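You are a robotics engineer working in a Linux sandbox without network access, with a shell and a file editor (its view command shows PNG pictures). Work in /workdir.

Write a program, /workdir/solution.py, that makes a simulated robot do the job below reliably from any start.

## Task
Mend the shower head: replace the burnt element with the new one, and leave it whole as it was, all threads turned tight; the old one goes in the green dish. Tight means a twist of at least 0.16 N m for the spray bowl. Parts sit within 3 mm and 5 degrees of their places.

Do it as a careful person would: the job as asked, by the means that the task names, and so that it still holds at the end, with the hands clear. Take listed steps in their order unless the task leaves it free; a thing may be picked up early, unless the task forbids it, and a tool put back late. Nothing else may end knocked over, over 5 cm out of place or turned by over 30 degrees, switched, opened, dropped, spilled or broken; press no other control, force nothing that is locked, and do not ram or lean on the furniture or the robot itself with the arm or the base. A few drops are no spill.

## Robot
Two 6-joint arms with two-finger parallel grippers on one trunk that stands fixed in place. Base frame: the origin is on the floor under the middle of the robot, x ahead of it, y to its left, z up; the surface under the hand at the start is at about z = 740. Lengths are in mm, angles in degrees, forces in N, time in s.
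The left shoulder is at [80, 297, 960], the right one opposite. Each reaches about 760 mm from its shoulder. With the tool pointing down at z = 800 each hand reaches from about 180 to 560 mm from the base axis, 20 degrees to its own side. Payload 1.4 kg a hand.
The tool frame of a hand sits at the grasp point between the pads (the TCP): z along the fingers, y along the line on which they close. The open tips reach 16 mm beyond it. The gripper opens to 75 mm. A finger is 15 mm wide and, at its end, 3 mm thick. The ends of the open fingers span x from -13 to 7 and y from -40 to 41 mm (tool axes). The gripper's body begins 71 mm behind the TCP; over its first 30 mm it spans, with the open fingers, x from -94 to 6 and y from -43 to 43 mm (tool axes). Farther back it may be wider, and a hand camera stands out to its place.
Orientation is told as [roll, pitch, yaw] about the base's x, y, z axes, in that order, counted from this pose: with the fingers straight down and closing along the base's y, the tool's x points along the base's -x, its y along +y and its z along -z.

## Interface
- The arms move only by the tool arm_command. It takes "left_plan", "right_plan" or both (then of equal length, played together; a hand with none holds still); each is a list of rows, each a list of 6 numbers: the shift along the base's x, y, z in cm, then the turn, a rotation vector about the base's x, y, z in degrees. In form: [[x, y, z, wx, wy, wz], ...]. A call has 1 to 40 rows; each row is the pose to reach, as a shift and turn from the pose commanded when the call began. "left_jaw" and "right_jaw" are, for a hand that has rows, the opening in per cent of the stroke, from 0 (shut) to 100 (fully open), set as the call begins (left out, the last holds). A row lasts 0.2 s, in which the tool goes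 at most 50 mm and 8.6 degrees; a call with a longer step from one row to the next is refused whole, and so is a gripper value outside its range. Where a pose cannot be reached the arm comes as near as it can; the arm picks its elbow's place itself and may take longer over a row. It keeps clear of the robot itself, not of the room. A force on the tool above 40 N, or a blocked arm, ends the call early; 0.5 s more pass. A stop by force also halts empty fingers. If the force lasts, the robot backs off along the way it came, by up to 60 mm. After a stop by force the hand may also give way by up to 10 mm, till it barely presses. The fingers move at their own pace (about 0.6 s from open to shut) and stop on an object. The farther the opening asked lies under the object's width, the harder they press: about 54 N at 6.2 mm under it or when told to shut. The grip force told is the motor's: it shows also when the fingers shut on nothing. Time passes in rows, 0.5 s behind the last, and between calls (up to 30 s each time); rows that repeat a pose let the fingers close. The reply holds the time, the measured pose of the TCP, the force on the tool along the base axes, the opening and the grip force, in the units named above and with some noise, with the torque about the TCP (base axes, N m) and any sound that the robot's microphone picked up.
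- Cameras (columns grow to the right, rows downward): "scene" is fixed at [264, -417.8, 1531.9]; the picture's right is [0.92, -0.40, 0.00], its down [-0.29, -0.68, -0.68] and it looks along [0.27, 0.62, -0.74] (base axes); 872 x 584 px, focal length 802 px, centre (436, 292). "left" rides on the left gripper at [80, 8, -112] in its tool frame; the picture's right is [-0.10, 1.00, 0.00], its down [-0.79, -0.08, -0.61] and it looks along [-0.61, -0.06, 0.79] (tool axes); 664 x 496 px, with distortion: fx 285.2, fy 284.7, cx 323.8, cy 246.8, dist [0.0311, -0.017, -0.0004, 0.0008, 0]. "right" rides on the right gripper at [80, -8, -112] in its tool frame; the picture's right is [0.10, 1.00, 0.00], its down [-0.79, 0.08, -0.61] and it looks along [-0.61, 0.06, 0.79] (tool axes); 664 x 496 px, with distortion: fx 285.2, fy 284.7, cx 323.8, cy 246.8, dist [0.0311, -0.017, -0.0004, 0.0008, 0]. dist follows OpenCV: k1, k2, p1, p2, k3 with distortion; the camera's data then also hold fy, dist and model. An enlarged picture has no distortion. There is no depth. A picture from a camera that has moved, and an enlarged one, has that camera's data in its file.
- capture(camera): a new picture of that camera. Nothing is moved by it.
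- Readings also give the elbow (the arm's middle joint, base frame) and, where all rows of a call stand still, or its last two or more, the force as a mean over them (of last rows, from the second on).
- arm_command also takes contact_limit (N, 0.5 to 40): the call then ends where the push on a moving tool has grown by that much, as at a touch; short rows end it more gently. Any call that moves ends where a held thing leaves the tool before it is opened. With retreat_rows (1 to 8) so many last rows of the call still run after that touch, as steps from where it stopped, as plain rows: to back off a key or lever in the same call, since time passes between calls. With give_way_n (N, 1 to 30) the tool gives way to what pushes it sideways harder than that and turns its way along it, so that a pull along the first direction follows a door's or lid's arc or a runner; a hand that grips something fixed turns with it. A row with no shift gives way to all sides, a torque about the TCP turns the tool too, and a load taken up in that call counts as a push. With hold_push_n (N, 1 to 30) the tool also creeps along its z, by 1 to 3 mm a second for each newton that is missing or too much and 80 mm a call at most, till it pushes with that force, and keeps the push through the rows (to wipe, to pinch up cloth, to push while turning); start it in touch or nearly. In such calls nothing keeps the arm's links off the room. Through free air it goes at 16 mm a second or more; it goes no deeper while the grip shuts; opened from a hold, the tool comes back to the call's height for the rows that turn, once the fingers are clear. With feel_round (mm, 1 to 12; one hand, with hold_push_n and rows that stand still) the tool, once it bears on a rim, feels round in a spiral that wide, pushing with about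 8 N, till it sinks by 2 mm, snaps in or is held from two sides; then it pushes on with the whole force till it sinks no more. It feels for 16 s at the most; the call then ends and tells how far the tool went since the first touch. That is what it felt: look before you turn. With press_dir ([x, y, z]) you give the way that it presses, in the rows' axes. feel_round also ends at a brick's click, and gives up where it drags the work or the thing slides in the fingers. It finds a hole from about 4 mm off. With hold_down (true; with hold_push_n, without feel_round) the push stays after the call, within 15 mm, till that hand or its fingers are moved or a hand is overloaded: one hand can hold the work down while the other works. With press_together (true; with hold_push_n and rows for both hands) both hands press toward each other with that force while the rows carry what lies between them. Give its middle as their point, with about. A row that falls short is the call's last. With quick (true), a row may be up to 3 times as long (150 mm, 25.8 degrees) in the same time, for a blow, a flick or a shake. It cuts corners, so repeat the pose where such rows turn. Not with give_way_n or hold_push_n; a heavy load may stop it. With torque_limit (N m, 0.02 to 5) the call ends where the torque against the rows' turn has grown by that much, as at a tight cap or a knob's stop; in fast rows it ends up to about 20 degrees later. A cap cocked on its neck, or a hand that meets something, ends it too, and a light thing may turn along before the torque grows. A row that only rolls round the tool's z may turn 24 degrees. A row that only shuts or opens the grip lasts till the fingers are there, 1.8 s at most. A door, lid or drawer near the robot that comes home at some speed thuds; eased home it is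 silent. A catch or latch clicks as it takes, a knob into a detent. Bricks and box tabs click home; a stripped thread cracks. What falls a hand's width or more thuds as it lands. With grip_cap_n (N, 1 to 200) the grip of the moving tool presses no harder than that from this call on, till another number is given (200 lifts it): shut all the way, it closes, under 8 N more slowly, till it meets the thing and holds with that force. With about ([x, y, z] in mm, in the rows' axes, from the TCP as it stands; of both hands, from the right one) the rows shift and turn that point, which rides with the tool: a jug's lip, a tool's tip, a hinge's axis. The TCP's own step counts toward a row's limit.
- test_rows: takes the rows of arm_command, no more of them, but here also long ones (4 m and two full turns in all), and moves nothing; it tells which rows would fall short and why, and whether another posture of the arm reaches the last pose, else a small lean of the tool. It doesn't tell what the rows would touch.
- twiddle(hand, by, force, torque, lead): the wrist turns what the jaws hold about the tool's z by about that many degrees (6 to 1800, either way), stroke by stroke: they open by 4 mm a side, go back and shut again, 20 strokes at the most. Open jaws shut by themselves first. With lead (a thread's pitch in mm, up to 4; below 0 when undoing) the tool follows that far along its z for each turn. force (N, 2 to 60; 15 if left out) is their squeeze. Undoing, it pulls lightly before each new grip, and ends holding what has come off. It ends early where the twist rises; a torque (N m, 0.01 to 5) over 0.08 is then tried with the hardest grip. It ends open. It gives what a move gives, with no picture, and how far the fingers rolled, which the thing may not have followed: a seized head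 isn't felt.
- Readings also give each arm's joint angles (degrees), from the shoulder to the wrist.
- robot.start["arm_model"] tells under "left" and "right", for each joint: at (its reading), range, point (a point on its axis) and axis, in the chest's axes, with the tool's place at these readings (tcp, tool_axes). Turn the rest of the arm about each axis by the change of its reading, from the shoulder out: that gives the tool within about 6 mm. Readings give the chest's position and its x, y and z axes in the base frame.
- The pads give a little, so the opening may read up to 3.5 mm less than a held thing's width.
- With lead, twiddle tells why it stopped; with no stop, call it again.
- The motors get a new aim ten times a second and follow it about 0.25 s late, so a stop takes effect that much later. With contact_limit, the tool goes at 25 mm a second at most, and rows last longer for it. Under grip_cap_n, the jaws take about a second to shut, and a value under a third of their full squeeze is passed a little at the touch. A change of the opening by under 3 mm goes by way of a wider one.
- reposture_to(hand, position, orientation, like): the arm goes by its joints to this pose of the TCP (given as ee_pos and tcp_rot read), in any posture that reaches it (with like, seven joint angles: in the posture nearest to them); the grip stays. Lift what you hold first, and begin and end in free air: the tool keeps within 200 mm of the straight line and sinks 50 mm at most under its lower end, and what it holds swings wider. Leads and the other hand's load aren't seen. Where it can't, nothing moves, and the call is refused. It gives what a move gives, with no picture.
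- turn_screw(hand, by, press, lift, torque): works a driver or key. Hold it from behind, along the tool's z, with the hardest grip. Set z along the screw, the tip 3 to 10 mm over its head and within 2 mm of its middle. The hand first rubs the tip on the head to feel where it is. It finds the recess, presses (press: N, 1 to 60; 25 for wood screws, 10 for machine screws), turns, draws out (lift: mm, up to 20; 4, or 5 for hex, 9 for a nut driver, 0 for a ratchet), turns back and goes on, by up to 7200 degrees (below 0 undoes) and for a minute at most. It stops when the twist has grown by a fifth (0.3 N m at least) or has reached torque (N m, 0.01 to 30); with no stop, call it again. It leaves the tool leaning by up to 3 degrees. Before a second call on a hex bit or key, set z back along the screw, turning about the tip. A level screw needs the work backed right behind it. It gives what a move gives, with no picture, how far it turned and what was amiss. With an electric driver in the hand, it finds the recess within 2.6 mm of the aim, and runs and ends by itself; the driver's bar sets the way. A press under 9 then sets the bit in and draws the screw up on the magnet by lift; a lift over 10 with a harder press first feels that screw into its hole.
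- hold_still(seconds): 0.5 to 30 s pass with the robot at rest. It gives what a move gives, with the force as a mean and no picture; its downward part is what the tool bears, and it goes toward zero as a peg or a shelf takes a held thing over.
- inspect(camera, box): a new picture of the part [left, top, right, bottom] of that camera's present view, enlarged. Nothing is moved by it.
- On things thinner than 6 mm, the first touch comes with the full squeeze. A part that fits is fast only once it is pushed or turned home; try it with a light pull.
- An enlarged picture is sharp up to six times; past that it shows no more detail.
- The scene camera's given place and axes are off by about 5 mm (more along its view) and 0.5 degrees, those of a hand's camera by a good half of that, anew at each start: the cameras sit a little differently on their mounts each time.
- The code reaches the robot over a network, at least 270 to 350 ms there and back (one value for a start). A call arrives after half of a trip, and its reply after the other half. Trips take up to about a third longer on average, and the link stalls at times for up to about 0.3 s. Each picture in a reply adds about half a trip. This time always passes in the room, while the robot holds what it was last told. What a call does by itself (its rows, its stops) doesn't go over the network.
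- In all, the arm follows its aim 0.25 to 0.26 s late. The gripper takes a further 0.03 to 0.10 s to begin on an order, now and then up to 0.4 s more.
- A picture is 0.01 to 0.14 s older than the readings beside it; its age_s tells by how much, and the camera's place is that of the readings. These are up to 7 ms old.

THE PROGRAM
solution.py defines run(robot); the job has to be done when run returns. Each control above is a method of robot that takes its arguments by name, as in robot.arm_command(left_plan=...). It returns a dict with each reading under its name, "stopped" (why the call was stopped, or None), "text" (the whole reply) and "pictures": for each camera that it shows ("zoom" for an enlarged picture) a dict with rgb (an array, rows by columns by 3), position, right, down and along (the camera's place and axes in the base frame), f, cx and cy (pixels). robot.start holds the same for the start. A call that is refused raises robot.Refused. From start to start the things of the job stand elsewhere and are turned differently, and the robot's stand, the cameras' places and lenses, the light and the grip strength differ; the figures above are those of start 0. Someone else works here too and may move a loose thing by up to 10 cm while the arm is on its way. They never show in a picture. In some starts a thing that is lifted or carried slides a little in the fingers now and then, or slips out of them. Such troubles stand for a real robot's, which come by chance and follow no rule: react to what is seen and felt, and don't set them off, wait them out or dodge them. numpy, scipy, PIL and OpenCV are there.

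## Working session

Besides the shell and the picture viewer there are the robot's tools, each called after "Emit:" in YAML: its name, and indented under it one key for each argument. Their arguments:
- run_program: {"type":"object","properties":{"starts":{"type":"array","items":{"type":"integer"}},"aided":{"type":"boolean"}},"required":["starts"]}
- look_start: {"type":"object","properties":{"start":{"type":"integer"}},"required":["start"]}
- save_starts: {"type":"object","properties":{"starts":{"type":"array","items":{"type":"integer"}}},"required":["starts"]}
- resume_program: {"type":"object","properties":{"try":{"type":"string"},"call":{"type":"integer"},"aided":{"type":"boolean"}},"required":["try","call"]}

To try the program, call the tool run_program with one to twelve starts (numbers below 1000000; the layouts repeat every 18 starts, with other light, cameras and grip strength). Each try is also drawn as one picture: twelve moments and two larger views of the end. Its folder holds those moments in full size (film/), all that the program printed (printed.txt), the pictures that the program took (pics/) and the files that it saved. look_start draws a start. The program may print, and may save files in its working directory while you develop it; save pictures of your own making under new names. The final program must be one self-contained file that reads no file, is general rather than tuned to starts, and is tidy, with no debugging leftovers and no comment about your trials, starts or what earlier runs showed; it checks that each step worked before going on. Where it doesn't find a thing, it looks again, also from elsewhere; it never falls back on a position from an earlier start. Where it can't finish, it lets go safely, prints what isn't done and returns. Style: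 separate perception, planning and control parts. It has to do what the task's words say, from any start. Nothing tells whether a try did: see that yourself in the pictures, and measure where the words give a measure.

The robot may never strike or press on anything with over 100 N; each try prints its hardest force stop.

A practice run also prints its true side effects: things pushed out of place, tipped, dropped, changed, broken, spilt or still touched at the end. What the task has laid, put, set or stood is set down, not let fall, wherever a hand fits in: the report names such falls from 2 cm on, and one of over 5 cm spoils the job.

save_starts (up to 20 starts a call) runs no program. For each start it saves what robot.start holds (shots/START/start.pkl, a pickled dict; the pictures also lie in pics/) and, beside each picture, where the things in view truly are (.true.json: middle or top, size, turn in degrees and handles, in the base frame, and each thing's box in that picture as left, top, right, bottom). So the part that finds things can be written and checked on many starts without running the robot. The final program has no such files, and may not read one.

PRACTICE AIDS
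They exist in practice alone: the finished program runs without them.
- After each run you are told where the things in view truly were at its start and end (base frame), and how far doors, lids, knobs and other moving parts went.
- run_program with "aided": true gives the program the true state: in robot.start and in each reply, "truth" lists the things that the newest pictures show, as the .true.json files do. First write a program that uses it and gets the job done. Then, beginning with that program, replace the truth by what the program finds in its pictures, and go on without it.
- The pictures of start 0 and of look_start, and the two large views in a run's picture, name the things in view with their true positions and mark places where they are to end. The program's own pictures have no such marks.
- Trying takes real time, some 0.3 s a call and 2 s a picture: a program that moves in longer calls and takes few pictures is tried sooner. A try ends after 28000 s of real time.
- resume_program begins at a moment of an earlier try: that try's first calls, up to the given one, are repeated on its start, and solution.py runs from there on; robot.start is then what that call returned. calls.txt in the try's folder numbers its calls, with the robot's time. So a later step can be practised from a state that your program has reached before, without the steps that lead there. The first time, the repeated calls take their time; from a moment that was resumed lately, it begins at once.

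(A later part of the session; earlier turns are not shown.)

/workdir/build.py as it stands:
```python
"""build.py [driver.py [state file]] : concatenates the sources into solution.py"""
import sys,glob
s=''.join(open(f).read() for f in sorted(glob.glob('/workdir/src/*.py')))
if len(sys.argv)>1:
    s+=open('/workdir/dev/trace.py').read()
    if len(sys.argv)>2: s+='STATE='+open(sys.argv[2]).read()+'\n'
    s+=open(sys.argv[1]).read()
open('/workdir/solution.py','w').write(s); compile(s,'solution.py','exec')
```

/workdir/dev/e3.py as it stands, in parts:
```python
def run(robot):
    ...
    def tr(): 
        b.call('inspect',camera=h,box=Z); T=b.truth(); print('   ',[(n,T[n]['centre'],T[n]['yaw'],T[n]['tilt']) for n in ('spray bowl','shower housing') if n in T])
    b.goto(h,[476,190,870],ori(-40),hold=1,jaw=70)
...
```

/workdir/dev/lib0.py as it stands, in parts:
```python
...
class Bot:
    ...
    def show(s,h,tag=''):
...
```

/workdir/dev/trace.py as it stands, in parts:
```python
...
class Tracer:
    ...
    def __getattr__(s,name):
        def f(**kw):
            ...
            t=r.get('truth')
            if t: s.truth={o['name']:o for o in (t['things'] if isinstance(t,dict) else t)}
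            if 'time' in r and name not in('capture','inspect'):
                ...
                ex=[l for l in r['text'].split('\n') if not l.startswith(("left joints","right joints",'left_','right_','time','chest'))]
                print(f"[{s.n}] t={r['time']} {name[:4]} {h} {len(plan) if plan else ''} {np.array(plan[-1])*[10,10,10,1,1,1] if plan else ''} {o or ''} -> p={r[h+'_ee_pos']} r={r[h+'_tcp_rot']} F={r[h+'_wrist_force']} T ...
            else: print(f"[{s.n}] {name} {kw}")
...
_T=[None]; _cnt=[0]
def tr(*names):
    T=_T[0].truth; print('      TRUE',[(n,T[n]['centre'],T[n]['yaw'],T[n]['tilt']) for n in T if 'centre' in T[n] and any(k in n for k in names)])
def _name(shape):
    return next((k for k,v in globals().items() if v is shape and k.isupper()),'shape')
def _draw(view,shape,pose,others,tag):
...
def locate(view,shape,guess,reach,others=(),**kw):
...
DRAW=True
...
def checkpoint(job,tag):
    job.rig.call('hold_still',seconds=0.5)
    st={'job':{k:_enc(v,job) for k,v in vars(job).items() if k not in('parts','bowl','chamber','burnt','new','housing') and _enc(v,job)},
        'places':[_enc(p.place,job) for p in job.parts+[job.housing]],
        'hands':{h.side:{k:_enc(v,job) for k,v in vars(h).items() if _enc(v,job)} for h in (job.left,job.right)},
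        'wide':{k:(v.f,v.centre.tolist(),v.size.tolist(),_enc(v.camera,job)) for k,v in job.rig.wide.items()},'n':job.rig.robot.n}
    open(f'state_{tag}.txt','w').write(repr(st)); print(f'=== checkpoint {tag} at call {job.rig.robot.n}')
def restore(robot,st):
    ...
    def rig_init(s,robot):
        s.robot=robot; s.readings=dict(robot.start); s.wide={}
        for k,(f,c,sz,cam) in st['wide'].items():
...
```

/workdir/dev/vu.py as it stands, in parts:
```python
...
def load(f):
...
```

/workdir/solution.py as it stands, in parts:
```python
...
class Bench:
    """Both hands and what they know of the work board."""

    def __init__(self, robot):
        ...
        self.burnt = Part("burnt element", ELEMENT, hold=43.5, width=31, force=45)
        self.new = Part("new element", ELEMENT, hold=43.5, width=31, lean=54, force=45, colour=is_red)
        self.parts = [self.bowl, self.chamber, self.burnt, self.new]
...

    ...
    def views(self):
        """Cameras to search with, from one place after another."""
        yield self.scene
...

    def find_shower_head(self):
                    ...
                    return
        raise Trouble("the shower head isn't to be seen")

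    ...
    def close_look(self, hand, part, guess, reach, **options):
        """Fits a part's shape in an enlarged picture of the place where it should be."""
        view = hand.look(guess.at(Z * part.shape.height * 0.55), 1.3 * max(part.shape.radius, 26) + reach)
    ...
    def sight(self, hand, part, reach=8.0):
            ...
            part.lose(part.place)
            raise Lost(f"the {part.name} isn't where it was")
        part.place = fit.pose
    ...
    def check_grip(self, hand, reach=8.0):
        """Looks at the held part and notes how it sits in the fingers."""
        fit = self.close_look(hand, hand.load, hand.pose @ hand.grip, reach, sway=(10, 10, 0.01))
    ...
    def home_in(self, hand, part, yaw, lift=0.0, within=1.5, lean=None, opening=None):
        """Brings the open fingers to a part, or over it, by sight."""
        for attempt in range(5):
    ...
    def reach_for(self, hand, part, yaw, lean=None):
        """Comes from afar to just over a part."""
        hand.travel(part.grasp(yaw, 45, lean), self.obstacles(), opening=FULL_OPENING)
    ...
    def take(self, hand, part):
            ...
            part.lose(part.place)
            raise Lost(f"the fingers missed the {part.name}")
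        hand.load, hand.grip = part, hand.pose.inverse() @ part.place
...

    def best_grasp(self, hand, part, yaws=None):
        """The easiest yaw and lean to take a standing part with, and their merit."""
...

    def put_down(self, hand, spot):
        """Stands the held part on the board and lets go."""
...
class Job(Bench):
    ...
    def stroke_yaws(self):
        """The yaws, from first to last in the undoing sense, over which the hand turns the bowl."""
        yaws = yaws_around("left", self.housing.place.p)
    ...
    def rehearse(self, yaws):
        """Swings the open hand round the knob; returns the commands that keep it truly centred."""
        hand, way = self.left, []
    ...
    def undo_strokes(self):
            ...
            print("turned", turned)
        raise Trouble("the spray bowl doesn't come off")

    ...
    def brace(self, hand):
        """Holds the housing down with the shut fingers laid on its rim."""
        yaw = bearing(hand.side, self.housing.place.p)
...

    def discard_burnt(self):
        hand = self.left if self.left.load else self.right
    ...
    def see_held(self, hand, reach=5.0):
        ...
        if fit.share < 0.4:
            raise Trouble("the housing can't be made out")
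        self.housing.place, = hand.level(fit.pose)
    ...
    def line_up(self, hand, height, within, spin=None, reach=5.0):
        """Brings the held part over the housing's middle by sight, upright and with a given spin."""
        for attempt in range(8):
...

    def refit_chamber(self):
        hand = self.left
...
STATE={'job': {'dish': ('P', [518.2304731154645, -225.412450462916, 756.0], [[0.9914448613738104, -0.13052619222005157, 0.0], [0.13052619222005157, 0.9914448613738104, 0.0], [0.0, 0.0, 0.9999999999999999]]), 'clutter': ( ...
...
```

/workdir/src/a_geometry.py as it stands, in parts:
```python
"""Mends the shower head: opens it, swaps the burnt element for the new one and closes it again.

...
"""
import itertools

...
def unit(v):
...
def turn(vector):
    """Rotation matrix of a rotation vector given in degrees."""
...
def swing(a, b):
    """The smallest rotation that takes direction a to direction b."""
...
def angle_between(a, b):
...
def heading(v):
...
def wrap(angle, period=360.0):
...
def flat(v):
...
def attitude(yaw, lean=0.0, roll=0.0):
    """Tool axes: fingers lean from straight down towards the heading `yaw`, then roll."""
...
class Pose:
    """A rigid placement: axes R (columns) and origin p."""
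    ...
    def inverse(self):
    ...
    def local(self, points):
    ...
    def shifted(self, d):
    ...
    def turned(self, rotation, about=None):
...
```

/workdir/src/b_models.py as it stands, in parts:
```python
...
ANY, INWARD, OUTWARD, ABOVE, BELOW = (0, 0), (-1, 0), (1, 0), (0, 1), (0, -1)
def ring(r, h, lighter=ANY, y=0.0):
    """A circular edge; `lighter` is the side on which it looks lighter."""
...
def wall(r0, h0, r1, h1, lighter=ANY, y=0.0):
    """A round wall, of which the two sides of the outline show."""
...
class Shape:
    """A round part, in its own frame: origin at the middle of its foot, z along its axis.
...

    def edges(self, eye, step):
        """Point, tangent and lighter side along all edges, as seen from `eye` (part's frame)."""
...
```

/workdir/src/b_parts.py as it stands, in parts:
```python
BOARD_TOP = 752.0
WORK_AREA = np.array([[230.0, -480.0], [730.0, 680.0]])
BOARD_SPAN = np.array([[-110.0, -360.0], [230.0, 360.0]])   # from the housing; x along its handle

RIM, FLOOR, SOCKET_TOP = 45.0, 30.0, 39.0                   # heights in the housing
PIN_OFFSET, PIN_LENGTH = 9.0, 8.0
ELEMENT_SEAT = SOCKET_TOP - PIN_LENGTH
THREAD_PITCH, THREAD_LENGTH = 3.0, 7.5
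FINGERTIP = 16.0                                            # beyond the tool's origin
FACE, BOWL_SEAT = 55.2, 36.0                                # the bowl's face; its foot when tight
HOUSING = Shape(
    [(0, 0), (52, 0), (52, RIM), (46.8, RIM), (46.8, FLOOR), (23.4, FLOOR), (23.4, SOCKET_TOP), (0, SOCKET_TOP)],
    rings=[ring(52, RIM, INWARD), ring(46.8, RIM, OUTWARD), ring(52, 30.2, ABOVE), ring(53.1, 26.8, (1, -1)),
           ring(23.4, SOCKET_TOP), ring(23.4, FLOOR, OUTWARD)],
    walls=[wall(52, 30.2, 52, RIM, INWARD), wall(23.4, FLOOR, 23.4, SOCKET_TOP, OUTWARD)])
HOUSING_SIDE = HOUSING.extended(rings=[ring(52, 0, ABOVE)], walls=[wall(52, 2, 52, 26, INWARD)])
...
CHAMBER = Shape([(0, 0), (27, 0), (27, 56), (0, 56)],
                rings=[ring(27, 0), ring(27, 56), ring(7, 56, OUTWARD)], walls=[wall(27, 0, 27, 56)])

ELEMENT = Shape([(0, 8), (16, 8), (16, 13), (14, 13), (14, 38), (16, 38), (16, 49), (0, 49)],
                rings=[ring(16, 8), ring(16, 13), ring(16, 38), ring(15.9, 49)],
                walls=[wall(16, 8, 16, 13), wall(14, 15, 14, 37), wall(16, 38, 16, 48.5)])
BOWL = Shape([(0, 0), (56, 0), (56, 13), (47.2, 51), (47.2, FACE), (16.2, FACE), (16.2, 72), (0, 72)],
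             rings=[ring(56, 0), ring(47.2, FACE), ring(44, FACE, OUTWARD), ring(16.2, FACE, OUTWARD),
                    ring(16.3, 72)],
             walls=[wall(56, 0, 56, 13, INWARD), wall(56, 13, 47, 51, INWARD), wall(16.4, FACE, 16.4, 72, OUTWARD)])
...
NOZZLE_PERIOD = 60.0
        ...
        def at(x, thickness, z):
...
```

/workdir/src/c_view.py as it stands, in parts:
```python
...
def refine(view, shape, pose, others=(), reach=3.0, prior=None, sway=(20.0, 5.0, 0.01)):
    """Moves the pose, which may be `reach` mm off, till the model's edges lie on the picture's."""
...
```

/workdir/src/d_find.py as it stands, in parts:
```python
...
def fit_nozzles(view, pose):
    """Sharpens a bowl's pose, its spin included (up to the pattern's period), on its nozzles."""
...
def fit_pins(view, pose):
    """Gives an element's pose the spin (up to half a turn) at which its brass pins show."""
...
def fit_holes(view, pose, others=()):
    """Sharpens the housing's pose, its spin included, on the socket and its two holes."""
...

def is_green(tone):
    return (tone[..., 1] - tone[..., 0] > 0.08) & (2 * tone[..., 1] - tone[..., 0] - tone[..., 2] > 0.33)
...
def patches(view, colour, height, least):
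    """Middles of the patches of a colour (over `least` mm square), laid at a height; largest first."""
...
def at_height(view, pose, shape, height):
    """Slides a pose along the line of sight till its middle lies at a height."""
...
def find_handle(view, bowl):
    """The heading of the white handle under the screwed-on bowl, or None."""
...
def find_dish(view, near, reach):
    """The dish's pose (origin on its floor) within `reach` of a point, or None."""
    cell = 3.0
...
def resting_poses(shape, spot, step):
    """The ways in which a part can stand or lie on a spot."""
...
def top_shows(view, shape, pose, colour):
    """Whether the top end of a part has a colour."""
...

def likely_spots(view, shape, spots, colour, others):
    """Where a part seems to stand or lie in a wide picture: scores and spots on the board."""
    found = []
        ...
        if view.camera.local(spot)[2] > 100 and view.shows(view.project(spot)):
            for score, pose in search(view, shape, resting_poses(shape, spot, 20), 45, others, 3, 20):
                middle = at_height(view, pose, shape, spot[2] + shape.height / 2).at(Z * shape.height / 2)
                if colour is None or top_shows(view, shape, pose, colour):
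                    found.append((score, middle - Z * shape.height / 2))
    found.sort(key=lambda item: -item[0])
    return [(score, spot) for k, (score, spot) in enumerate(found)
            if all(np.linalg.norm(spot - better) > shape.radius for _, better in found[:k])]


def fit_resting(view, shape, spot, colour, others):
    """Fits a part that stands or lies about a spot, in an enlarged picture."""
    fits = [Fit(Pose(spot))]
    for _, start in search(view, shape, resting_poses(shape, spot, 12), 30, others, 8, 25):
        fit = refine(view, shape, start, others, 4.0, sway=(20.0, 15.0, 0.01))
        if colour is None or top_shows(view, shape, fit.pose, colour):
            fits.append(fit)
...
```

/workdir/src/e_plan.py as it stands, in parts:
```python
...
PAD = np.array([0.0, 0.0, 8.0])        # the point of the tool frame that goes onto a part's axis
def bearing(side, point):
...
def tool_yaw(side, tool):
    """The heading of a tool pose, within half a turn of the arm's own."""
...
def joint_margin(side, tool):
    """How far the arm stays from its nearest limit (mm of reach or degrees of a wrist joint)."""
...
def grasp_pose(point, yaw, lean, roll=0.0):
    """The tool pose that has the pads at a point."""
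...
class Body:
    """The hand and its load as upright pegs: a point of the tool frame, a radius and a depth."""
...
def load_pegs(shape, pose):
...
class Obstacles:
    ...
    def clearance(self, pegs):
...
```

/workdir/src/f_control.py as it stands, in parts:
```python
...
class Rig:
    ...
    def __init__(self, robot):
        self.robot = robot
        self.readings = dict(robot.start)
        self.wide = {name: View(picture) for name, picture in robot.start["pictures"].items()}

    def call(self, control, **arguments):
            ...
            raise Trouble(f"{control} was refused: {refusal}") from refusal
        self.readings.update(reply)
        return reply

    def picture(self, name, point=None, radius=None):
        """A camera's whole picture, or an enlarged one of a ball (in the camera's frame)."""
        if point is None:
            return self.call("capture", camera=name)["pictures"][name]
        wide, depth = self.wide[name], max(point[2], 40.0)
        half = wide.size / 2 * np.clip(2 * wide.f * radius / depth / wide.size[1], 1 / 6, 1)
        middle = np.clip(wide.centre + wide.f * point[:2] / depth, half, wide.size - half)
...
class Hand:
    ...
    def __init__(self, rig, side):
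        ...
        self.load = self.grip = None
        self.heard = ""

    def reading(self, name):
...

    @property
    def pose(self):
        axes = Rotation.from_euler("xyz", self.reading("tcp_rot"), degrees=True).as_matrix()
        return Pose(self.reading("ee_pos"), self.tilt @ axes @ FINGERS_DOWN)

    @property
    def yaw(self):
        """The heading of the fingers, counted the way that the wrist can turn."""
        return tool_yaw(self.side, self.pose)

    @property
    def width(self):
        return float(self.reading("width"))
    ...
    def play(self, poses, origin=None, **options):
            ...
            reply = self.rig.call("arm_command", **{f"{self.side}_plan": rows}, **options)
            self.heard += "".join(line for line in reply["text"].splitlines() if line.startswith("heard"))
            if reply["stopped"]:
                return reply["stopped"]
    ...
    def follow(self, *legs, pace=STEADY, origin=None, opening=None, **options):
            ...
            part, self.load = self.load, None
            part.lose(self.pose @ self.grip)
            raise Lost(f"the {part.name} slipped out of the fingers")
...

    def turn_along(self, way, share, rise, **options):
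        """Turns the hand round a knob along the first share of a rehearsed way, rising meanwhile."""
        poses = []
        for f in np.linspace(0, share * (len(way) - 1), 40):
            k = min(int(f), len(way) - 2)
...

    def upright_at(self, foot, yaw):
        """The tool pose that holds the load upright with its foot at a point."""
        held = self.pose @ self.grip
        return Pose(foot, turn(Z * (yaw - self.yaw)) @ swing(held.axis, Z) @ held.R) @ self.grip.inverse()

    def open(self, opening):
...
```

```bash
cd /workdir && cp -r src /tmp/src_backup_1 && python - <<'E'
def sub(f,a,b,n=1):
    s=open(f).read(); assert s.count(a)>=1,(f,a); open(f,'w').write(s.replace(a,b) if n==0 else s.replace(a,b,n))
sub('src/a_geometry.py','''    @property
    def yaw(self):
        return heading(self.R[:, 0])
''','''    @property
    def yaw(self):
        return heading(self.R[:, 0])

    @property
    def tilt(self):
        return angle_between(self.axis, Z)

    @property
    def lying(self):
        return self.tilt > 50
''')
sub('src/b_models.py','''    def edges(self, eye, step):''','''    def topped(self, other, height):
        """This part with another one on it."""
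        return Shape([*self.profile, *(other.profile + [0, height])],
                     self.rings + [(r, h + height, *rest) for r, h, *rest in other.rings],
                     self.walls + [(r0, h0 + height, r1, h1 + height, *rest) for r0, h0, r1, h1, *rest in other.walls])

    def edges(self, eye, step):''')
sub('src/b_parts.py','''                rings=[ring(27, 0), ring(27, 56), ring(7, 56, OUTWARD)], walls=[wall(27, 0, 27, 56)])''',
'''                rings=[ring(27, 0), ring(24.5, 0, OUTWARD), ring(27, 56), ring(7, 56, OUTWARD)],
                walls=[wall(27, 0, 27, 56)])''')
sub('src/b_parts.py','''RIM, FLOOR''','''CRADLE = [(30, 51, 14), (30, -51, 14), (-59, 0, 14), (92, 0, 32)]   # its blocks: x, y and radius

RIM, FLOOR''')
sub('src/d_find.py','''def is_green(tone):''','''def is_dull(tone):
    return np.ptp(tone, axis=-1) < 0.5


def is_green(tone):''')
sub('src/d_find.py',"if colour is None or top_shows(view, shape, pose, colour):","if top_shows(view, shape, pose, colour):")
sub('src/d_find.py',"if colour is None or top_shows(view, shape, fit.pose, colour):","if top_shows(view, shape, fit.pose, colour):")
sub('src/d_find.py',"def likely_spots(view, shape, spots, colour, others):","def likely_spots(view, shape, colour, spots):")
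sub('src/d_find.py',"resting_poses(shape, spot, 20), 45, others, 3, 20)","resting_poses(shape, spot, 20), 45, keep=3, detail=20)")
sub('src/d_find.py',"def fit_resting(view, shape, spot, colour, others):","def fit_resting(view, shape, colour, spot):")
sub('src/d_find.py',"resting_poses(shape, spot, 12), 30, others, 8, 25)","resting_poses(shape, spot, 12), 30, keep=8, detail=25)")
sub('src/d_find.py',"refine(view, shape, start, others, 4.0, sway=(20.0, 15.0, 0.01))","refine(view, shape, start, reach=4.0, sway=(20.0, 15.0, 0.01))")
sub('src/d_find.py','''    """Where a part seems to stand or lie in a wide picture: scores and spots on the board."""''','''    """Where on the board a part seems to stand or lie in a wide picture, likeliest first."""''')
sub('src/d_find.py','''    return [(score, spot) for k, (score, spot) in enumerate(found)
''','''    return [spot for k, (_, spot) in enumerate(found)
''')
sub('src/d_find.py','''    """The dish's pose (origin on its floor) within `reach` of a point, or None."""''','''    """Fits the dish (origin on its floor) within `reach` of a point."""''')
# control
sub('src/f_control.py','''        self.readings = dict(robot.start)
''','''        self.readings = dict(robot.start)
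        self.sounds = ""
''')
sub('src/f_control.py','''        self.readings.update(reply)
        return reply
''','''        self.readings.update(reply)
        self.sounds += "".join(line for line in reply["text"].splitlines() if line.startswith("heard"))
        return reply

    def listen(self):
        """What was heard since the last listening."""
        sounds, self.sounds = self.sounds, ""
        return sounds
''')
sub('src/f_control.py','''        self.heard = ""
''','',0)
sub('src/f_control.py','''            self.heard += "".join(line for line in reply["text"].splitlines() if line.startswith("heard"))
''','')
sub('src/f_control.py','''    def turn_along(self, way, share, rise, **options):
        """Turns the hand round a knob along the first share of a rehearsed way, rising meanwhile."""
        poses = []
        for f in np.linspace(0, share * (len(way) - 1), 40):''','''    def turn_along(self, way, rise, **options):
        """Turns the hand round a knob along a rehearsed way, rising meanwhile."""
        poses = []
        for f in np.linspace(0, len(way) - 1, 40):''')
sub('src/f_control.py','''    def upright_at(self, foot, yaw):
        """The tool pose that holds the load upright with its foot at a point."""
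        held = self.pose @ self.grip
        return Pose(foot, turn(Z * (yaw - self.yaw)) @ swing(held.axis, Z) @ held.R) @ self.grip.inverse()
''','''    def holding(self, place):
        """The tool pose that has the load at a pose."""
        return place @ self.grip.inverse()

    def standing_on(self, spot, yaw):
        """The load's pose when it stands on a spot, with the hand at a yaw."""
        return Pose(spot, turn(Z * (yaw - self.yaw)) @ swing(self.held.axis, Z) @ self.held.R)

    def lying_on(self, spot, yaw):
        axes = turn(Z * (yaw - self.yaw)) @ swing(self.held.axis, flat(self.held.axis)) @ self.held.R
        return Pose(spot + Z * self.load.shape.radius - axes @ Z * self.load.shape.height / 2, axes)
''')
sub('src/f_control.py','''    @property
    def body(self):''','''    @property
    def held(self):
        return self.pose @ self.grip

    @property
    def body(self):''')
sub('src/f_control.py',"part.lose(self.pose @ self.grip)","part.lose(self.held)")
E
cat > src/g_bench.py <<'E'


# ======================================================================================
# Handling: finding, taking and putting down parts
# ======================================================================================

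class Part:
    """A part: its shape and colour, how it is held, and where it was last seen."""

    def __init__(self, name, shape, colour=None, hold=0.0, width=0.0, lean=30.0, force=40.0):
        self.name, self.shape, self.colour = name, shape, colour
        self.hold, self.width, self.lean, self.force = hold, width, lean, force
        self.place, self.missing = None, False

    @property
    def middle(self):
        return self.place.at(Z * self.shape.height / 2)

    @property
    def opening(self):
        return min(self.width + (16 if self.place.lying else 24), FULL_OPENING)

    def lose(self, last_place):
        self.place, self.missing = last_place, True

    def grasp(self, yaw, lift=0.0, lean=None):
        """A tool pose to take it with; yaw and lean count as if the part were first stood upright.

        For a lying part the yaw counts from the heading of its top.
        """
        point = self.place.at(Z * self.hold)
        pose = grasp_pose(point, yaw + self.place.lying * heading(self.place.axis), lean or self.lean)
        if self.place.tilt > 8:
            pose = pose.turned(swing(Z, self.place.axis), point)
            lift += 2 + 12 * abs(pose.R[2, 1])
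        return pose.shifted(Z * lift)

    def grasps(self, side, any_way):
        """Yaws and leans to choose from; unless `any_way`, those with which it can be stood up."""
        if not self.place.lying:
            return itertools.product(yaws_around(side, self.place.p), np.arange(self.lean, 61, 6))
        if any_way:
            return [(yaw, lean + slant) for yaw, lean in ((0, 90), (180, -90)) for slant in (-15, 0, 15, 30, 45)]
        return itertools.product((0, -10, 10), (54, 60, 66))


class Bench:
    """Both hands and what they know of the work board."""

    def __init__(self, robot):
        self.rig = Rig(robot)
        self.hands = self.left, self.right = Hand(self.rig, "left"), Hand(self.rig, "right")
        self.scene = SceneCamera(self.rig)
        self.housing = Part("housing", HOUSING)
        self.bowl = Part("spray bowl", BOWL, is_blue, hold=69.5, width=33, lean=32)
        self.chamber = Part("chamber", CHAMBER, is_dull, hold=46, width=53, force=30)
        self.burnt = Part("burnt element", ELEMENT, is_dull, hold=43.5, width=31, force=45)
        self.new = Part("new element", ELEMENT, is_red, hold=43.5, width=31, lean=54, force=45)
        self.parts = [self.bowl, self.chamber, self.burnt, self.new]
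        self.dish = None
        self.clutter = []

    # ---- what is where

    def unheld(self):
        return [part for part in self.parts if part.place and part not in (self.left.load, self.right.load)]

    def obstacles(self, *without):
        housing = self.housing.place
        if housing is None:
            return Obstacles([(*WORK_AREA.mean(0), BOARD_TOP + 115, 600)])
        posts = [(*housing.p[:2], BOARD_TOP + RIM, 53)] + [(*point[:2], BOARD_TOP + 12, 25) for point in self.clutter]
        posts += [(*housing.at([x, y, 0])[:2], BOARD_TOP + 33, radius) for x, y, radius in CRADLE]
        if self.dish:
            posts += [(*self.dish.at([x, y, 0])[:2], BOARD_TOP + 22, 34) for x in (-28, 28) for y in (-28, 28)]
        for part in self.unheld():
            if part not in without:
                droop = part.shape.radius * np.hypot(*part.place.axis[:2])
                posts += [(*(part.place.at(Z * h) + Z * droop), part.shape.radius) for h in (0, part.shape.height)]
        return Obstacles(posts, housing)

    def from_housing(self, point):
        return np.linalg.norm(flat(point - self.housing.place.p))

    def at_housing(self, part):
        return self.from_housing(part.middle) < 45

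    def board_spots(self, xs, ys):
        """Points of the board, given from the housing."""
        return [flat(self.housing.place.at([x, y, 0])) + Z * BOARD_TOP for x in xs for y in ys]

    def note_head(self, housing):
        """Notes the place of the closed shower head and of what is in it."""
        self.housing.place = housing
        self.chamber.place, self.burnt.place = housing.shifted(Z * FLOOR), housing.shifted(Z * ELEMENT_SEAT)

    # ---- searching

    def rest(self, hand):
        outward = 1 if hand is self.left else -1
        goal = Pose([165, 500 * outward, 960], attitude(60 * outward, 5))
        hand.tilt = np.eye(3)
        if hand.load is None and np.linalg.norm(hand.pose.p - goal.p) > 30:
            hand.travel(goal, self.obstacles(), 30, opening=FULL_OPENING)

    def views(self):
        """Cameras to search with, from one place after another."""
        for hand in self.hands:
            self.rest(hand)
        yield self.scene
        for hand, y in ((self.left, 340), (self.left, 130), (self.right, -90), (self.right, 60)):
            if hand.load is None:
                target = np.array([500.0, y, BOARD_TOP])
                yaw = bearing(hand.side, target)
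                hand.travel(Pose(target + turn(Z * yaw) @ [-110, 0, 170], attitude(yaw, 5)), self.obstacles(), 30)
                yield hand
                self.rest(hand)
        yield self.scene

    def find_shower_head(self):
        for camera in self.views():
            wide = camera.look()
            for knob in patches(wide, is_blue, BOARD_TOP + 102, 120)[:3]:
                guess = Pose([*knob[:2], BOARD_TOP + BOWL_SEAT])
                view = camera.look(guess.at(Z * 20), 125)
                fit = locate(view, BOWL, guess, 45)
                handle = find_handle(view, fit.pose) if fit.share > 0.4 else None
                if handle is not None:
                    self.bowl.place = Pose(at_height(view, fit.pose, BOWL, guess.p[2] + BOWL.height / 2).p)
                    self.note_head(Pose(self.bowl.place.p - Z * BOWL_SEAT, turn(Z * handle)))
                    low, high = BOARD_SPAN + [[30, 30], [-30, -30]]
                    wood = ((point, self.housing.place.local(point)[:2])
                            for point in patches(wide, is_wood, BOARD_TOP + 8, 400))
                    self.clutter = [point for point, at in wood
                                    if np.all((at > low) & (at < high)) and np.linalg.norm(at) > 125]
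                    return
        raise Trouble("the shower head isn't to be seen")

    def see_dish(self, camera):
        """Looks for the dish: near its last place if it has one, else anywhere."""
        view = camera.look()
        for near in [self.dish.p] if self.dish else patches(view, is_green, BOARD_TOP + 16, 1500)[:2]:
            fit = find_dish(view, near, 130)
            if fit.share > 0.45:
                self.dish = fit.pose
                return True
        return False

    def hunt(self, part):
        """Searches the whole board for a part, standing or lying."""
        spots = self.board_spots(range(-180, 181, 60), range(-360, 361, 60))
        for camera in self.views():
            for spot in likely_spots(camera.look(), part.shape, part.colour, spots)[:4]:
                view = camera.look(spot + Z * part.shape.height / 2, part.shape.height + 25)
                fit = fit_resting(view, part.shape, part.colour, spot)
                if fit.share < 0.55:
                    continue
                height = BOARD_TOP + (part.shape.radius if fit.pose.lying else part.shape.height / 2)
                part.place = at_height(view, fit.pose, part.shape, height + BOWL_SEAT)
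                if not self.at_housing(part):
                    part.place = at_height(view, fit.pose, part.shape, height)
                part.missing = False
                return
        raise Trouble(f"the {part.name} isn't to be seen")

    def find(self, part):
        if part.missing or part.place is None:
            self.hunt(part)
        return part

    # ---- looking closely

    def close_look(self, hand, part, guess, reach, sway):
        """Fits a part's shape in an enlarged picture of the place where it should be."""
        view = hand.look(guess.at(Z * part.shape.height * 0.55), 1.3 * max(part.shape.radius, 26) + reach)
        fit = locate(view, part.shape, hand.held if hand.load is part else guess, reach, sway=sway)
        return fit_nozzles(view, fit.pose) if part is self.bowl else fit

    def sight(self, hand, part, reach=8.0):
        """Looks at a part near its last place and notes where it is."""
        fit = self.close_look(hand, part, part.place, reach, (20.0, 5.0, 0.01))
        if fit.share < 0.45:
            part.missing = part is not self.housing
            raise Lost(f"the {part.name} isn't where it was")
        part.place = hand.level(fit.pose)[0] if fit.pose.tilt < 8 else fit.pose

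    def check_grip(self, hand):
        """Looks at the held part and notes how it sits in the fingers."""
        for reach in (8.0, 20.0):
            fit = self.close_look(hand, hand.load, hand.held, reach, (10.0, 10.0, 0.01))
            if fit.share > 0.4:
                hand.grip = hand.pose.inverse() @ fit.pose
                return
        raise Trouble(f"the {hand.load.name} can't be made out in the fingers")

    # ---- taking

    def best_grasp(self, hand, part, limit=None, any_way=False):
        """The merit, yaw and lean of the easiest grasp; `limit` caps the merit of a tool pose."""
        inside = [other for other in self.unheld() if np.linalg.norm(flat(other.middle - part.middle)) < 25]
        body, obstacles = Body(part.opening), self.obstacles(part, *inside)
        plans = []
        for yaw, lean in part.grasps(hand.side, any_way):
            tool = part.grasp(yaw, 0, lean)
            merit = min(ease(hand.side, [tool, tool.shifted(Z * 50)], body, obstacles), limit(tool) if limit else 99)
            awkward = (abs(tool_yaw(hand.side, tool) - bearing(hand.side, tool.p)) / 200 + 10 * abs(tool.R[2, 1])
                       + (0 if any_way else (lean - part.lean) / 40))
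            plans.append((merit - awkward, merit, yaw, lean))
        return max(plans)[1:]

    def home_in(self, hand, part, yaw, lift=0.0, within=1.5, lean=None, opening=None):
        """Brings the open fingers to a part, or over it, by sight."""
        for attempt in range(5):
            goal = part.grasp(yaw, lift, lean)
            if attempt and np.linalg.norm(goal.p - hand.pose.p) < within + 0.2 * attempt:
                return
            hand.hop(goal, opening=opening)
            if hand.reading("wrist_force")[2] > 12:
                hand.shift(Z * 20)
            self.sight(hand, part)

    def reach_for(self, hand, part, yaw, lean=None):
        """Comes from afar to just over a part."""
        hand.travel(part.grasp(yaw, 45, lean), self.obstacles(), opening=FULL_OPENING)
        self.sight(hand, part, 35)
        self.home_in(hand, part, yaw, 22, 3.0, lean, part.opening)

    def come_to(self, hand, part, limit=None, any_way=False):
        """Brings the open fingers round a part; one that lies badly for this is first moved aside."""
        merit, yaw, lean = self.best_grasp(hand, self.find(part), limit, any_way)
        if merit < 0:
            better, mover = max(((self.best_grasp(other, part, any_way=True)[0], other) for other in self.hands),
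                                key=lambda plan: plan[0] + (plan[1] is hand))
            if better > merit + 2 and (mover is not hand or part.place.lying) and not self.at_housing(part):
                self.move_aside(mover, part, hand)
                _, yaw, lean = self.best_grasp(hand, part, limit, any_way)
        self.reach_for(hand, part, yaw, lean)
        self.home_in(hand, part, yaw, lean=lean)

    def take(self, hand, part):
        hand.close(part.force)
        if abs(hand.width - part.width) > 4:
            self.let_go(hand, part)
            part.lose(part.place)
            raise Lost(f"the fingers missed the {part.name}")
        hand.load, hand.grip = part, hand.pose.inverse() @ part.place

    def stand_up(self, hand):
        """Lifts a part that was taken lying and turns it upright."""
        if hand.held.lying:
            above = hand.standing_on(hand.held.p + Z * 25, bearing(hand.side, hand.held.p))
            hand.travel(hand.holding(above), self.obstacles(), 16, STEADY)

    def fetch(self, hand, part, limit=None):
        """Takes a part, wherever it is, and holds it upright."""
        if hand.load is not part:
            self.come_to(hand, part, limit)
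            self.take(hand, part)
        self.stand_up(hand)

    # ---- putting down

    def let_go(self, hand, part, lift=30.0):
        hand.open(part.opening)
        hand.shift(Z * lift, STEADY)

    def parking_place(self, hand, taker):
        """Where to stand the hand's load, out of the way of the work and in reach of `taker`."""
        part, obstacles = hand.load, self.obstacles()

        def merit(spot):
            tools = {side: grasp_pose(spot + Z * part.hold, bearing(side, spot), part.lean)
                     for side in (hand.side, taker.side)}
            away = self.from_housing(spot)
            return (min(obstacles.clearance(load_pegs(part.shape, Pose(spot))) - 55, 0)
                    + min(away - part.shape.radius - 175, 0) - away / 20
                    + min(35, *(joint_margin(side, tool) for side, tool in tools.items()))
                    + min(obstacles.clearance(hand.body.pegs(tools[hand.side])), 30))
        spot = max(self.board_spots(range(-40, 161, 20), range(-280, 281, 20)), key=merit)
        return hand.standing_on(spot, bearing(hand.side, spot))

    def laying_place(self, hand, taker):
        """Where to lay the hand's load so that `taker` can take it and stand it up."""
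        part, obstacles = hand.load, self.obstacles()
        body, trial = Body(part.width + 16), copy.copy(part)

        def merit(place):
            trial.place = place
            taking = ease(taker.side, [trial.grasp(0, lift, 60) for lift in (0, 50)], body, obstacles)
            laying = ease(hand.side, [hand.holding(place).shifted(Z * lift) for lift in (0, 40)], body, obstacles)
            return min(taking, laying) - np.linalg.norm(place.p - hand.held.p) / 150
        spots = [spot for spot in self.board_spots(range(-70, 141, 30), range(-300, 301, 30))
                 if obstacles.clearance(np.array([[*spot, part.shape.height / 2]])) > 22]
        return max((hand.lying_on(spot, yaw) for spot in spots for yaw in yaws_around(hand.side, spot)[::3]), key=merit)

    def put_down(self, hand, place):
        """Sets the held part down at a pose and lets go."""
        part = hand.load
        hand.travel(hand.holding(place).shifted(Z * 16), self.obstacles(), 14, STEADY)
        self.check_grip(hand)
        hand.follow([hand.holding(place).shifted(Z * 10)], pace=GENTLE)
        hand.press(2, 3.0)
        part.place = hand.held
        self.let_go(hand, part)
        self.sight(hand, part, 12)

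    def put_aside(self, hand, taker):
        self.put_down(hand, (self.laying_place if hand.held.lying else self.parking_place)(hand, taker))
        if hand is not taker:
            self.rest(hand)

    def move_aside(self, mover, part, taker):
        """Takes a part in whatever way is easiest and puts it where `taker` gets at it."""
        if mover is not taker:
            self.rest(taker)
        _, yaw, lean = self.best_grasp(mover, part, any_way=True)
        self.reach_for(mover, part, yaw, lean)
        self.home_in(mover, part, yaw, lean=lean)
        self.take(mover, part)
        self.put_aside(mover, taker)
E
cat > src/h_job.py <<'E'


# ======================================================================================
# The job
# ======================================================================================

STROKE = 120.0                                       # what the hand turns the bowl by at a time
FULL_THREAD = 360 * THREAD_LENGTH / THREAD_PITCH
SNUG = 0.5                                           # N m as read, the joints' friction included
TRIES = 5


class Job(Bench):
    """The steps of the repair. Each can be begun again from wherever it went wrong."""

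    def __init__(self, robot):
        super().__init__(robot)
        self.watched = None              # the housing as the right camera sees it
        self.undone = 0.0                # how far the bowl is turned from tight
        self.bowl_spin = self.chamber_spin = None

    def prepare(self):
        self.find_shower_head()
        if not any(self.see_dish(camera) for camera in self.views()):
            raise Trouble("the green dish isn't to be seen")
        self.hunt(self.new)
        for hand in self.hands:
            self.rest(hand)
            hand.calibrate()

    # ---- the right camera's view of the thread

    def watch(self):
        """Brings the right camera to where it sees the side of the housing, and finds it there."""
        hand, place = self.right, self.housing.place
        yaw = bearing(hand.side, place.p) + 20
        hand.travel(Pose(place.p + turn(Z * yaw) @ [-220, 0, 246], attitude(yaw, 36)), self.obstacles(), opening=0)
        top, height = (BOWL, self.thread_height()) if self.at_housing(self.bowl) else (CHAMBER, FLOOR)
        for reach in (45, 5):
            fit = locate(hand.look(place.at(Z * 45), 75 + reach), HOUSING_SIDE.topped(top, height), place, reach)
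            place, = hand.level(fit.pose)
        if fit.share < 0.35:
            raise Trouble("the right camera can't make out the housing")
        self.watched = place

    def thread_height(self):
        return BOWL_SEAT + THREAD_PITCH * min(self.undone, FULL_THREAD) / 360

    def see_joint(self, height, reach=8.0):
        """The bowl's pose in the housing, where it is expected at a height, by the right camera."""
        view = self.right.look(self.watched.at(Z * (height + 60) / 2), (height + 60) / 2 + 25 + reach)
        outline = locate(view, BOWL, Pose(self.watched.p + Z * height), reach)
        bowl = max(outline, fit_nozzles(view, outline.pose), key=lambda fit: fit.share + 0.4 * (fit is not outline))
        if bowl.share < 0.3:
            raise Trouble("the right camera can't make out the spray bowl")
        housing = locate(view, HOUSING_SIDE, self.watched, reach, [(BOWL, bowl.pose)], sway=(1.5, 0.3, 0.01))
        return housing.pose.inverse() @ bowl.pose

    def bowl_height(self, expected, reach=8.0):
        """How high the bowl sits on the housing. Both share an axis, which settles their distance."""
        seen = self.see_joint(expected, reach).p
        sight = self.watched.local((self.right.pose @ self.right.eye).p)
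        return seen[2] - sight[2] * (seen[:2] @ sight[:2]) / (sight[:2] @ sight[:2])

    # ---- turning the bowl

    def stroke_yaws(self):
        """The yaws, from first to last in the undoing sense, over which the hand turns the bowl."""
        yaws = yaws_around("left", self.housing.place.p)
        knob = self.housing.place.at(Z * (BOWL_SEAT + self.bowl.hold + 10))
        margins = np.array([joint_margin("left", grasp_pose(knob, yaw, self.bowl.lean)) for yaw in yaws])
        count = int(STROKE / 5) + 1
        first = int(np.argmax([margins[k:k + count].min() for k in range(len(yaws) - count + 1)]))
        return np.linspace(yaws[first], yaws[first] + STROKE, 5)

    def swing_to(self, yaw):
        """Lets go of the knob and swings the hand round it, lifted clear."""
        hand, lift = self.left, 10
        if hand.load:
            self.bowl.place, lift = hand.held, 26
            hand.open(self.bowl.opening)
        lifted = hand.pose.shifted(Z * lift)
        arc = [lifted.turned(turn(Z * a), lifted.at(PAD)) for a in np.linspace(0, yaw - hand.yaw, 20)]
        hand.hop(self.bowl.grasp(yaw, 18), [lifted], arc, pace=(8.0, BRISK[1]))
        self.sight(hand, self.bowl, 10)

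    def rehearse(self, yaws):
        """Swings the open hand round the knob; returns the commands that keep it truly centred."""
        hand, way = self.left, []
        self.home_in(hand, self.bowl, yaws[0], 14, 3.0)
        aim = hand.pose
        for k, yaw in enumerate(yaws):
            if k:
                arc = [aim.turned(turn(Z * a), aim.at(PAD)) for a in np.linspace(0, yaw - yaws[k - 1], 7)]
                hand.follow(arc, origin=aim)
                aim = arc[-1]
                self.sight(hand, self.bowl, 10)
            wanted = self.bowl.grasp(yaw, 14)
            way.append(Pose(aim.p + wanted.p - hand.pose.p, wanted.R @ hand.pose.R.T @ aim.R))
        return way

    def grip_knob(self, yaw):
        self.swing_to(yaw)
        self.home_in(self.left, self.bowl, yaw, within=2.0)
        self.take(self.left, self.bowl)

    def strokes(self, sense):
        """Turns the bowl stroke by stroke (sense 1 undoes); tells after each whether it met resistance."""
        hand, yaws = self.left, self.stroke_yaws()[::sense]
        if hand.load or abs(hand.yaw - yaws[0]) > 10:
            self.swing_to(yaws[0])
        way = self.rehearse(yaws)
        for _ in range(int(2 * FULL_THREAD / STROKE)):
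            self.grip_knob(yaws[0])
            before, limit = hand.yaw, 0.25 if sense < 0 else 0.45 if self.undone > STROKE / 2 else 2.0
            stop = hand.turn_along(way, sense * THREAD_PITCH * STROKE / 360, torque_limit=limit)
            self.undone += hand.yaw - before
            yield stop is not None

    def comes_off(self):
        """Lifts the held bowl a little; if the housing comes along, sets it down again."""
        self.left.shift(Z * 20)
        if self.bowl_height(BOWL_SEAT + THREAD_LENGTH + 10, 14) > BOWL_SEAT + THREAD_LENGTH + 4:
            self.undone = FULL_THREAD
            return True
        self.left.shift(-Z * 20)
        return False

    def unscrew(self):
        hand, bowl = self.left, self.bowl
        self.watch()
        if self.undone >= FULL_THREAD:
            self.fetch(hand, bowl)
            if self.comes_off():
                return
        else:
            self.reach_for(hand, bowl, self.stroke_yaws()[0])
        if self.bowl_spin is None:
            self.bowl_spin = bowl.place.yaw + FULL_THREAD
            self.note_head(Pose(bowl.place.p - Z * BOWL_SEAT, self.housing.place.R))
        for resisted in self.strokes(1):
            if self.undone > FULL_THREAD - resisted * STROKE and self.comes_off():
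                return
        raise Trouble("the spray bowl doesn't come off")

    # ---- taking apart

    def park(self, part, lift):
        """Stands a part aside, lifted clear of what is in the housing, unless it already is aside."""
        hand = self.left
        if hand.load is part or self.from_housing(self.find(part).middle) < part.shape.radius + 130:
            self.fetch(hand, part)
            if self.from_housing(hand.held.p) < 45:
                hand.shift(Z * lift)
            self.put_aside(hand, hand)

    def remove_bowl(self):
        if self.left.load is None and self.at_housing(self.find(self.bowl)):
            self.unscrew()
        self.park(self.bowl, 42)
        self.rest(self.right)

    def remove_chamber(self):
        if self.chamber_spin is None:
            self.chamber_spin = self.chamber.place.yaw
        self.park(self.chamber, 66)

    def see_in_housing(self, hand, part, reach=5.0):
        """Looks at a part and at the housing under it; returns the part's pose in the housing."""
        if hand.load is part:
            self.check_grip(hand)
            part.place = hand.held
        else:
            self.sight(hand, part)
        if part is self.bowl:
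            seen = self.see_joint(self.housing.place.local(part.place.p)[2], reach + 5)
            axes = self.housing.place.R
            self.housing.place = Pose(part.place.p - axes @ seen.p, axes)
            return seen
        view = hand.look(self.housing.place.at(Z * SOCKET_TOP), 50 + reach)
        others = [(part.shape, part.place)]
        if part is self.chamber:
            others.append((ELEMENT, self.housing.place.shifted(Z * ELEMENT_SEAT)))
        fit = locate(view, HOUSING, self.housing.place, reach, others)
        if fit.share < 0.4:
            raise Trouble("the housing can't be made out")
        self.housing.place, part.place = hand.level(fit.pose, part.place)
        return self.housing.place.inverse() @ part.place

    def brace_yaw(self, hand):
        return bearing(hand.side, self.housing.place.p) + (12 if hand is self.right else -12)

    def brace(self, hand):
        """Holds the housing down with the shut fingers laid on its rim."""
        yaw = self.brace_yaw(hand)
        axes = attitude(yaw, 50, 90 if hand is self.right else -90)

        def over_rim(lift):
            tip = self.housing.place.at(Z * (RIM + lift)) - 38 * turn(Z * yaw) @ X
            return Pose(tip - axes @ Z * FINGERTIP, axes)
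        hand.travel(over_rim(60), self.obstacles(), opening=0)
        for lift, reach in ((22, 35), (6, 8)):
            self.sight(hand, self.housing, reach)
            hand.hop(over_rim(lift), pace=STEADY)
        hand.press(10, 3.0, hold_down=True)

    def pulling_hands(self):
        """The hand that pulls the burnt element, the one that braces, and what keeps them apart."""
        plans = []
        for hand, helper, sense in ((self.left, self.right, -1), (self.right, self.left, 1)):
            def apart(tool, hand=hand, helper=helper, sense=sense):
                return sense * (tool_yaw(hand.side, tool) - self.brace_yaw(helper)) - 74
            merit = min(self.best_grasp(hand, self.burnt, apart)[0], self.dish_margin(hand)[0] / 4 - 2)
            plans.append((merit, hand, helper, apart))
        return max(plans, key=lambda plan: plan[0])[1:]

    def pull_burnt(self):
        hand, helper, apart = self.pulling_hands()
        self.rest(hand)
        self.brace(helper)
        self.fetch(hand, self.burnt, apart)
        hand.shift(Z * 28)
        free = self.see_in_housing(hand, self.burnt, 25).p[2] > SOCKET_TOP + 2
        hand.shift(Z * (20 if free else -28))
        if not free:
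            raise Trouble("the burnt element doesn't come out")
        helper.shift(Z * 45, STEADY)
        self.rest(helper)

    def dish_margin(self, hand):
        """How easily a hand reaches into the dish, and with which lean."""
        point = self.dish.p + Z * 45
        return max((min(joint_margin(hand.side, grasp_pose(point, bearing(hand.side, point), lean)), 30), -lean)
                   for lean in (30, 40, 50, 60))

    def over_dish(self, hand, height):
        """The tool pose that has the load's lowest point at a height over the dish's middle."""
        tool = Pose(R=attitude(bearing(hand.side, self.dish.p), -self.dish_margin(hand)[1]))
        pegs = load_pegs(ELEMENT, tool @ hand.grip)
        return tool.shifted(self.dish.p + Z * height - [*pegs[:, :2].mean(0), pegs[:, 2].min()])

    def lay_in_dish(self, hand):
        for _ in range(4):
            aimed = self.dish
            if self.dish_margin(hand)[0] < 0:
                self.put_aside(hand, self.left if hand is self.right else self.right)
                raise Trouble("the dish is out of this hand's reach")
            hand.travel(self.over_dish(hand, 38), self.obstacles(), 16, STEADY)
            if not self.see_dish(hand):
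                hand.shift(Z * 50 - 70 * unit(flat(hand.pose.axis)), STEADY)
                if not (self.see_dish(hand) or self.see_dish(self.scene)):
                    raise Trouble("the green dish isn't to be seen")
            elif np.linalg.norm(self.dish.p - aimed.p) < 20:
                break
        hand.follow([self.over_dish(hand, 12)], pace=GENTLE)
        hand.press(2, 3.0)
        self.burnt.place = hand.held
        self.let_go(hand, self.burnt, 50)
        view = hand.look(self.dish.p + Z * 20, 70)
        fit = fit_resting(view, ELEMENT, is_dull, flat(self.burnt.middle) + Z * self.dish.p[2])
        self.burnt.place, self.burnt.missing = fit.pose, fit.share < 0.4
        self.rest(hand)

    def in_dish(self, part):
        return np.abs(self.dish.local(part.middle)[:2]).max() < 55

    def discard_burnt(self):
        burnt = self.burnt
        if burnt in self.unheld():
            if self.in_dish(self.find(burnt)):
                return
            if self.at_housing(burnt) and burnt.place.tilt < 8:
                self.pull_burnt()
            else:
                hand = max(self.hands, key=self.dish_margin)
                self.come_to(hand, burnt, any_way=True)
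                self.take(hand, burnt)
        self.lay_in_dish(self.left if self.left.load else self.right)
        if not self.in_dish(self.find(burnt)):
            raise Trouble("the burnt element isn't in the dish")

    # ---- putting together

    def carry_over(self, hand, height, yaw):
        """Carries the held part, upright, to a height over the housing."""
        place = hand.standing_on(self.housing.place.at(Z * height), yaw)
        hand.travel(hand.holding(place), self.obstacles(), 14, STEADY)

    def line_up(self, hand, height, within, spin=None, reach=5.0):
        """Brings the held part over the housing's middle by sight, upright and with a given spin."""
        for attempt in range(8):
            seen = self.see_in_housing(hand, hand.load, 5.0 if attempt else reach)
            twist = 0.0 if spin is None else wrap(spin - seen.yaw)
            slack = 1 + 0.15 * attempt
            foot = self.housing.place.at(Z * height)
            if abs(twist) > 2.5 * slack or seen.tilt > 2.0 * slack:
                hand.hop(hand.holding(hand.standing_on(foot, hand.yaw + twist)))
            elif np.hypot(*seen.p[:2]) > within * slack or abs(seen.p[2] - height) > 2.5 * slack:
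                hand.hop(hand.pose.shifted(foot - hand.held.p))
            else:
                return

    def plugging(self, hand, grip):
        """The merit and the spin of the easier way to plug in the element, held with a grip."""
        obstacles, body = self.obstacles(self.new), Body(self.new.opening)
        return max((ease(hand.side, [self.housing.place @ Pose(Z * h, turn(Z * spin)) @ grip.inverse()
                                     for h in (ELEMENT_SEAT, 65)], body, obstacles), spin) for spin in (0, 180))

    def see_pins(self, hand):
        """Notes how the new element's pins are turned; tells whether they could be seen."""
        new = self.new
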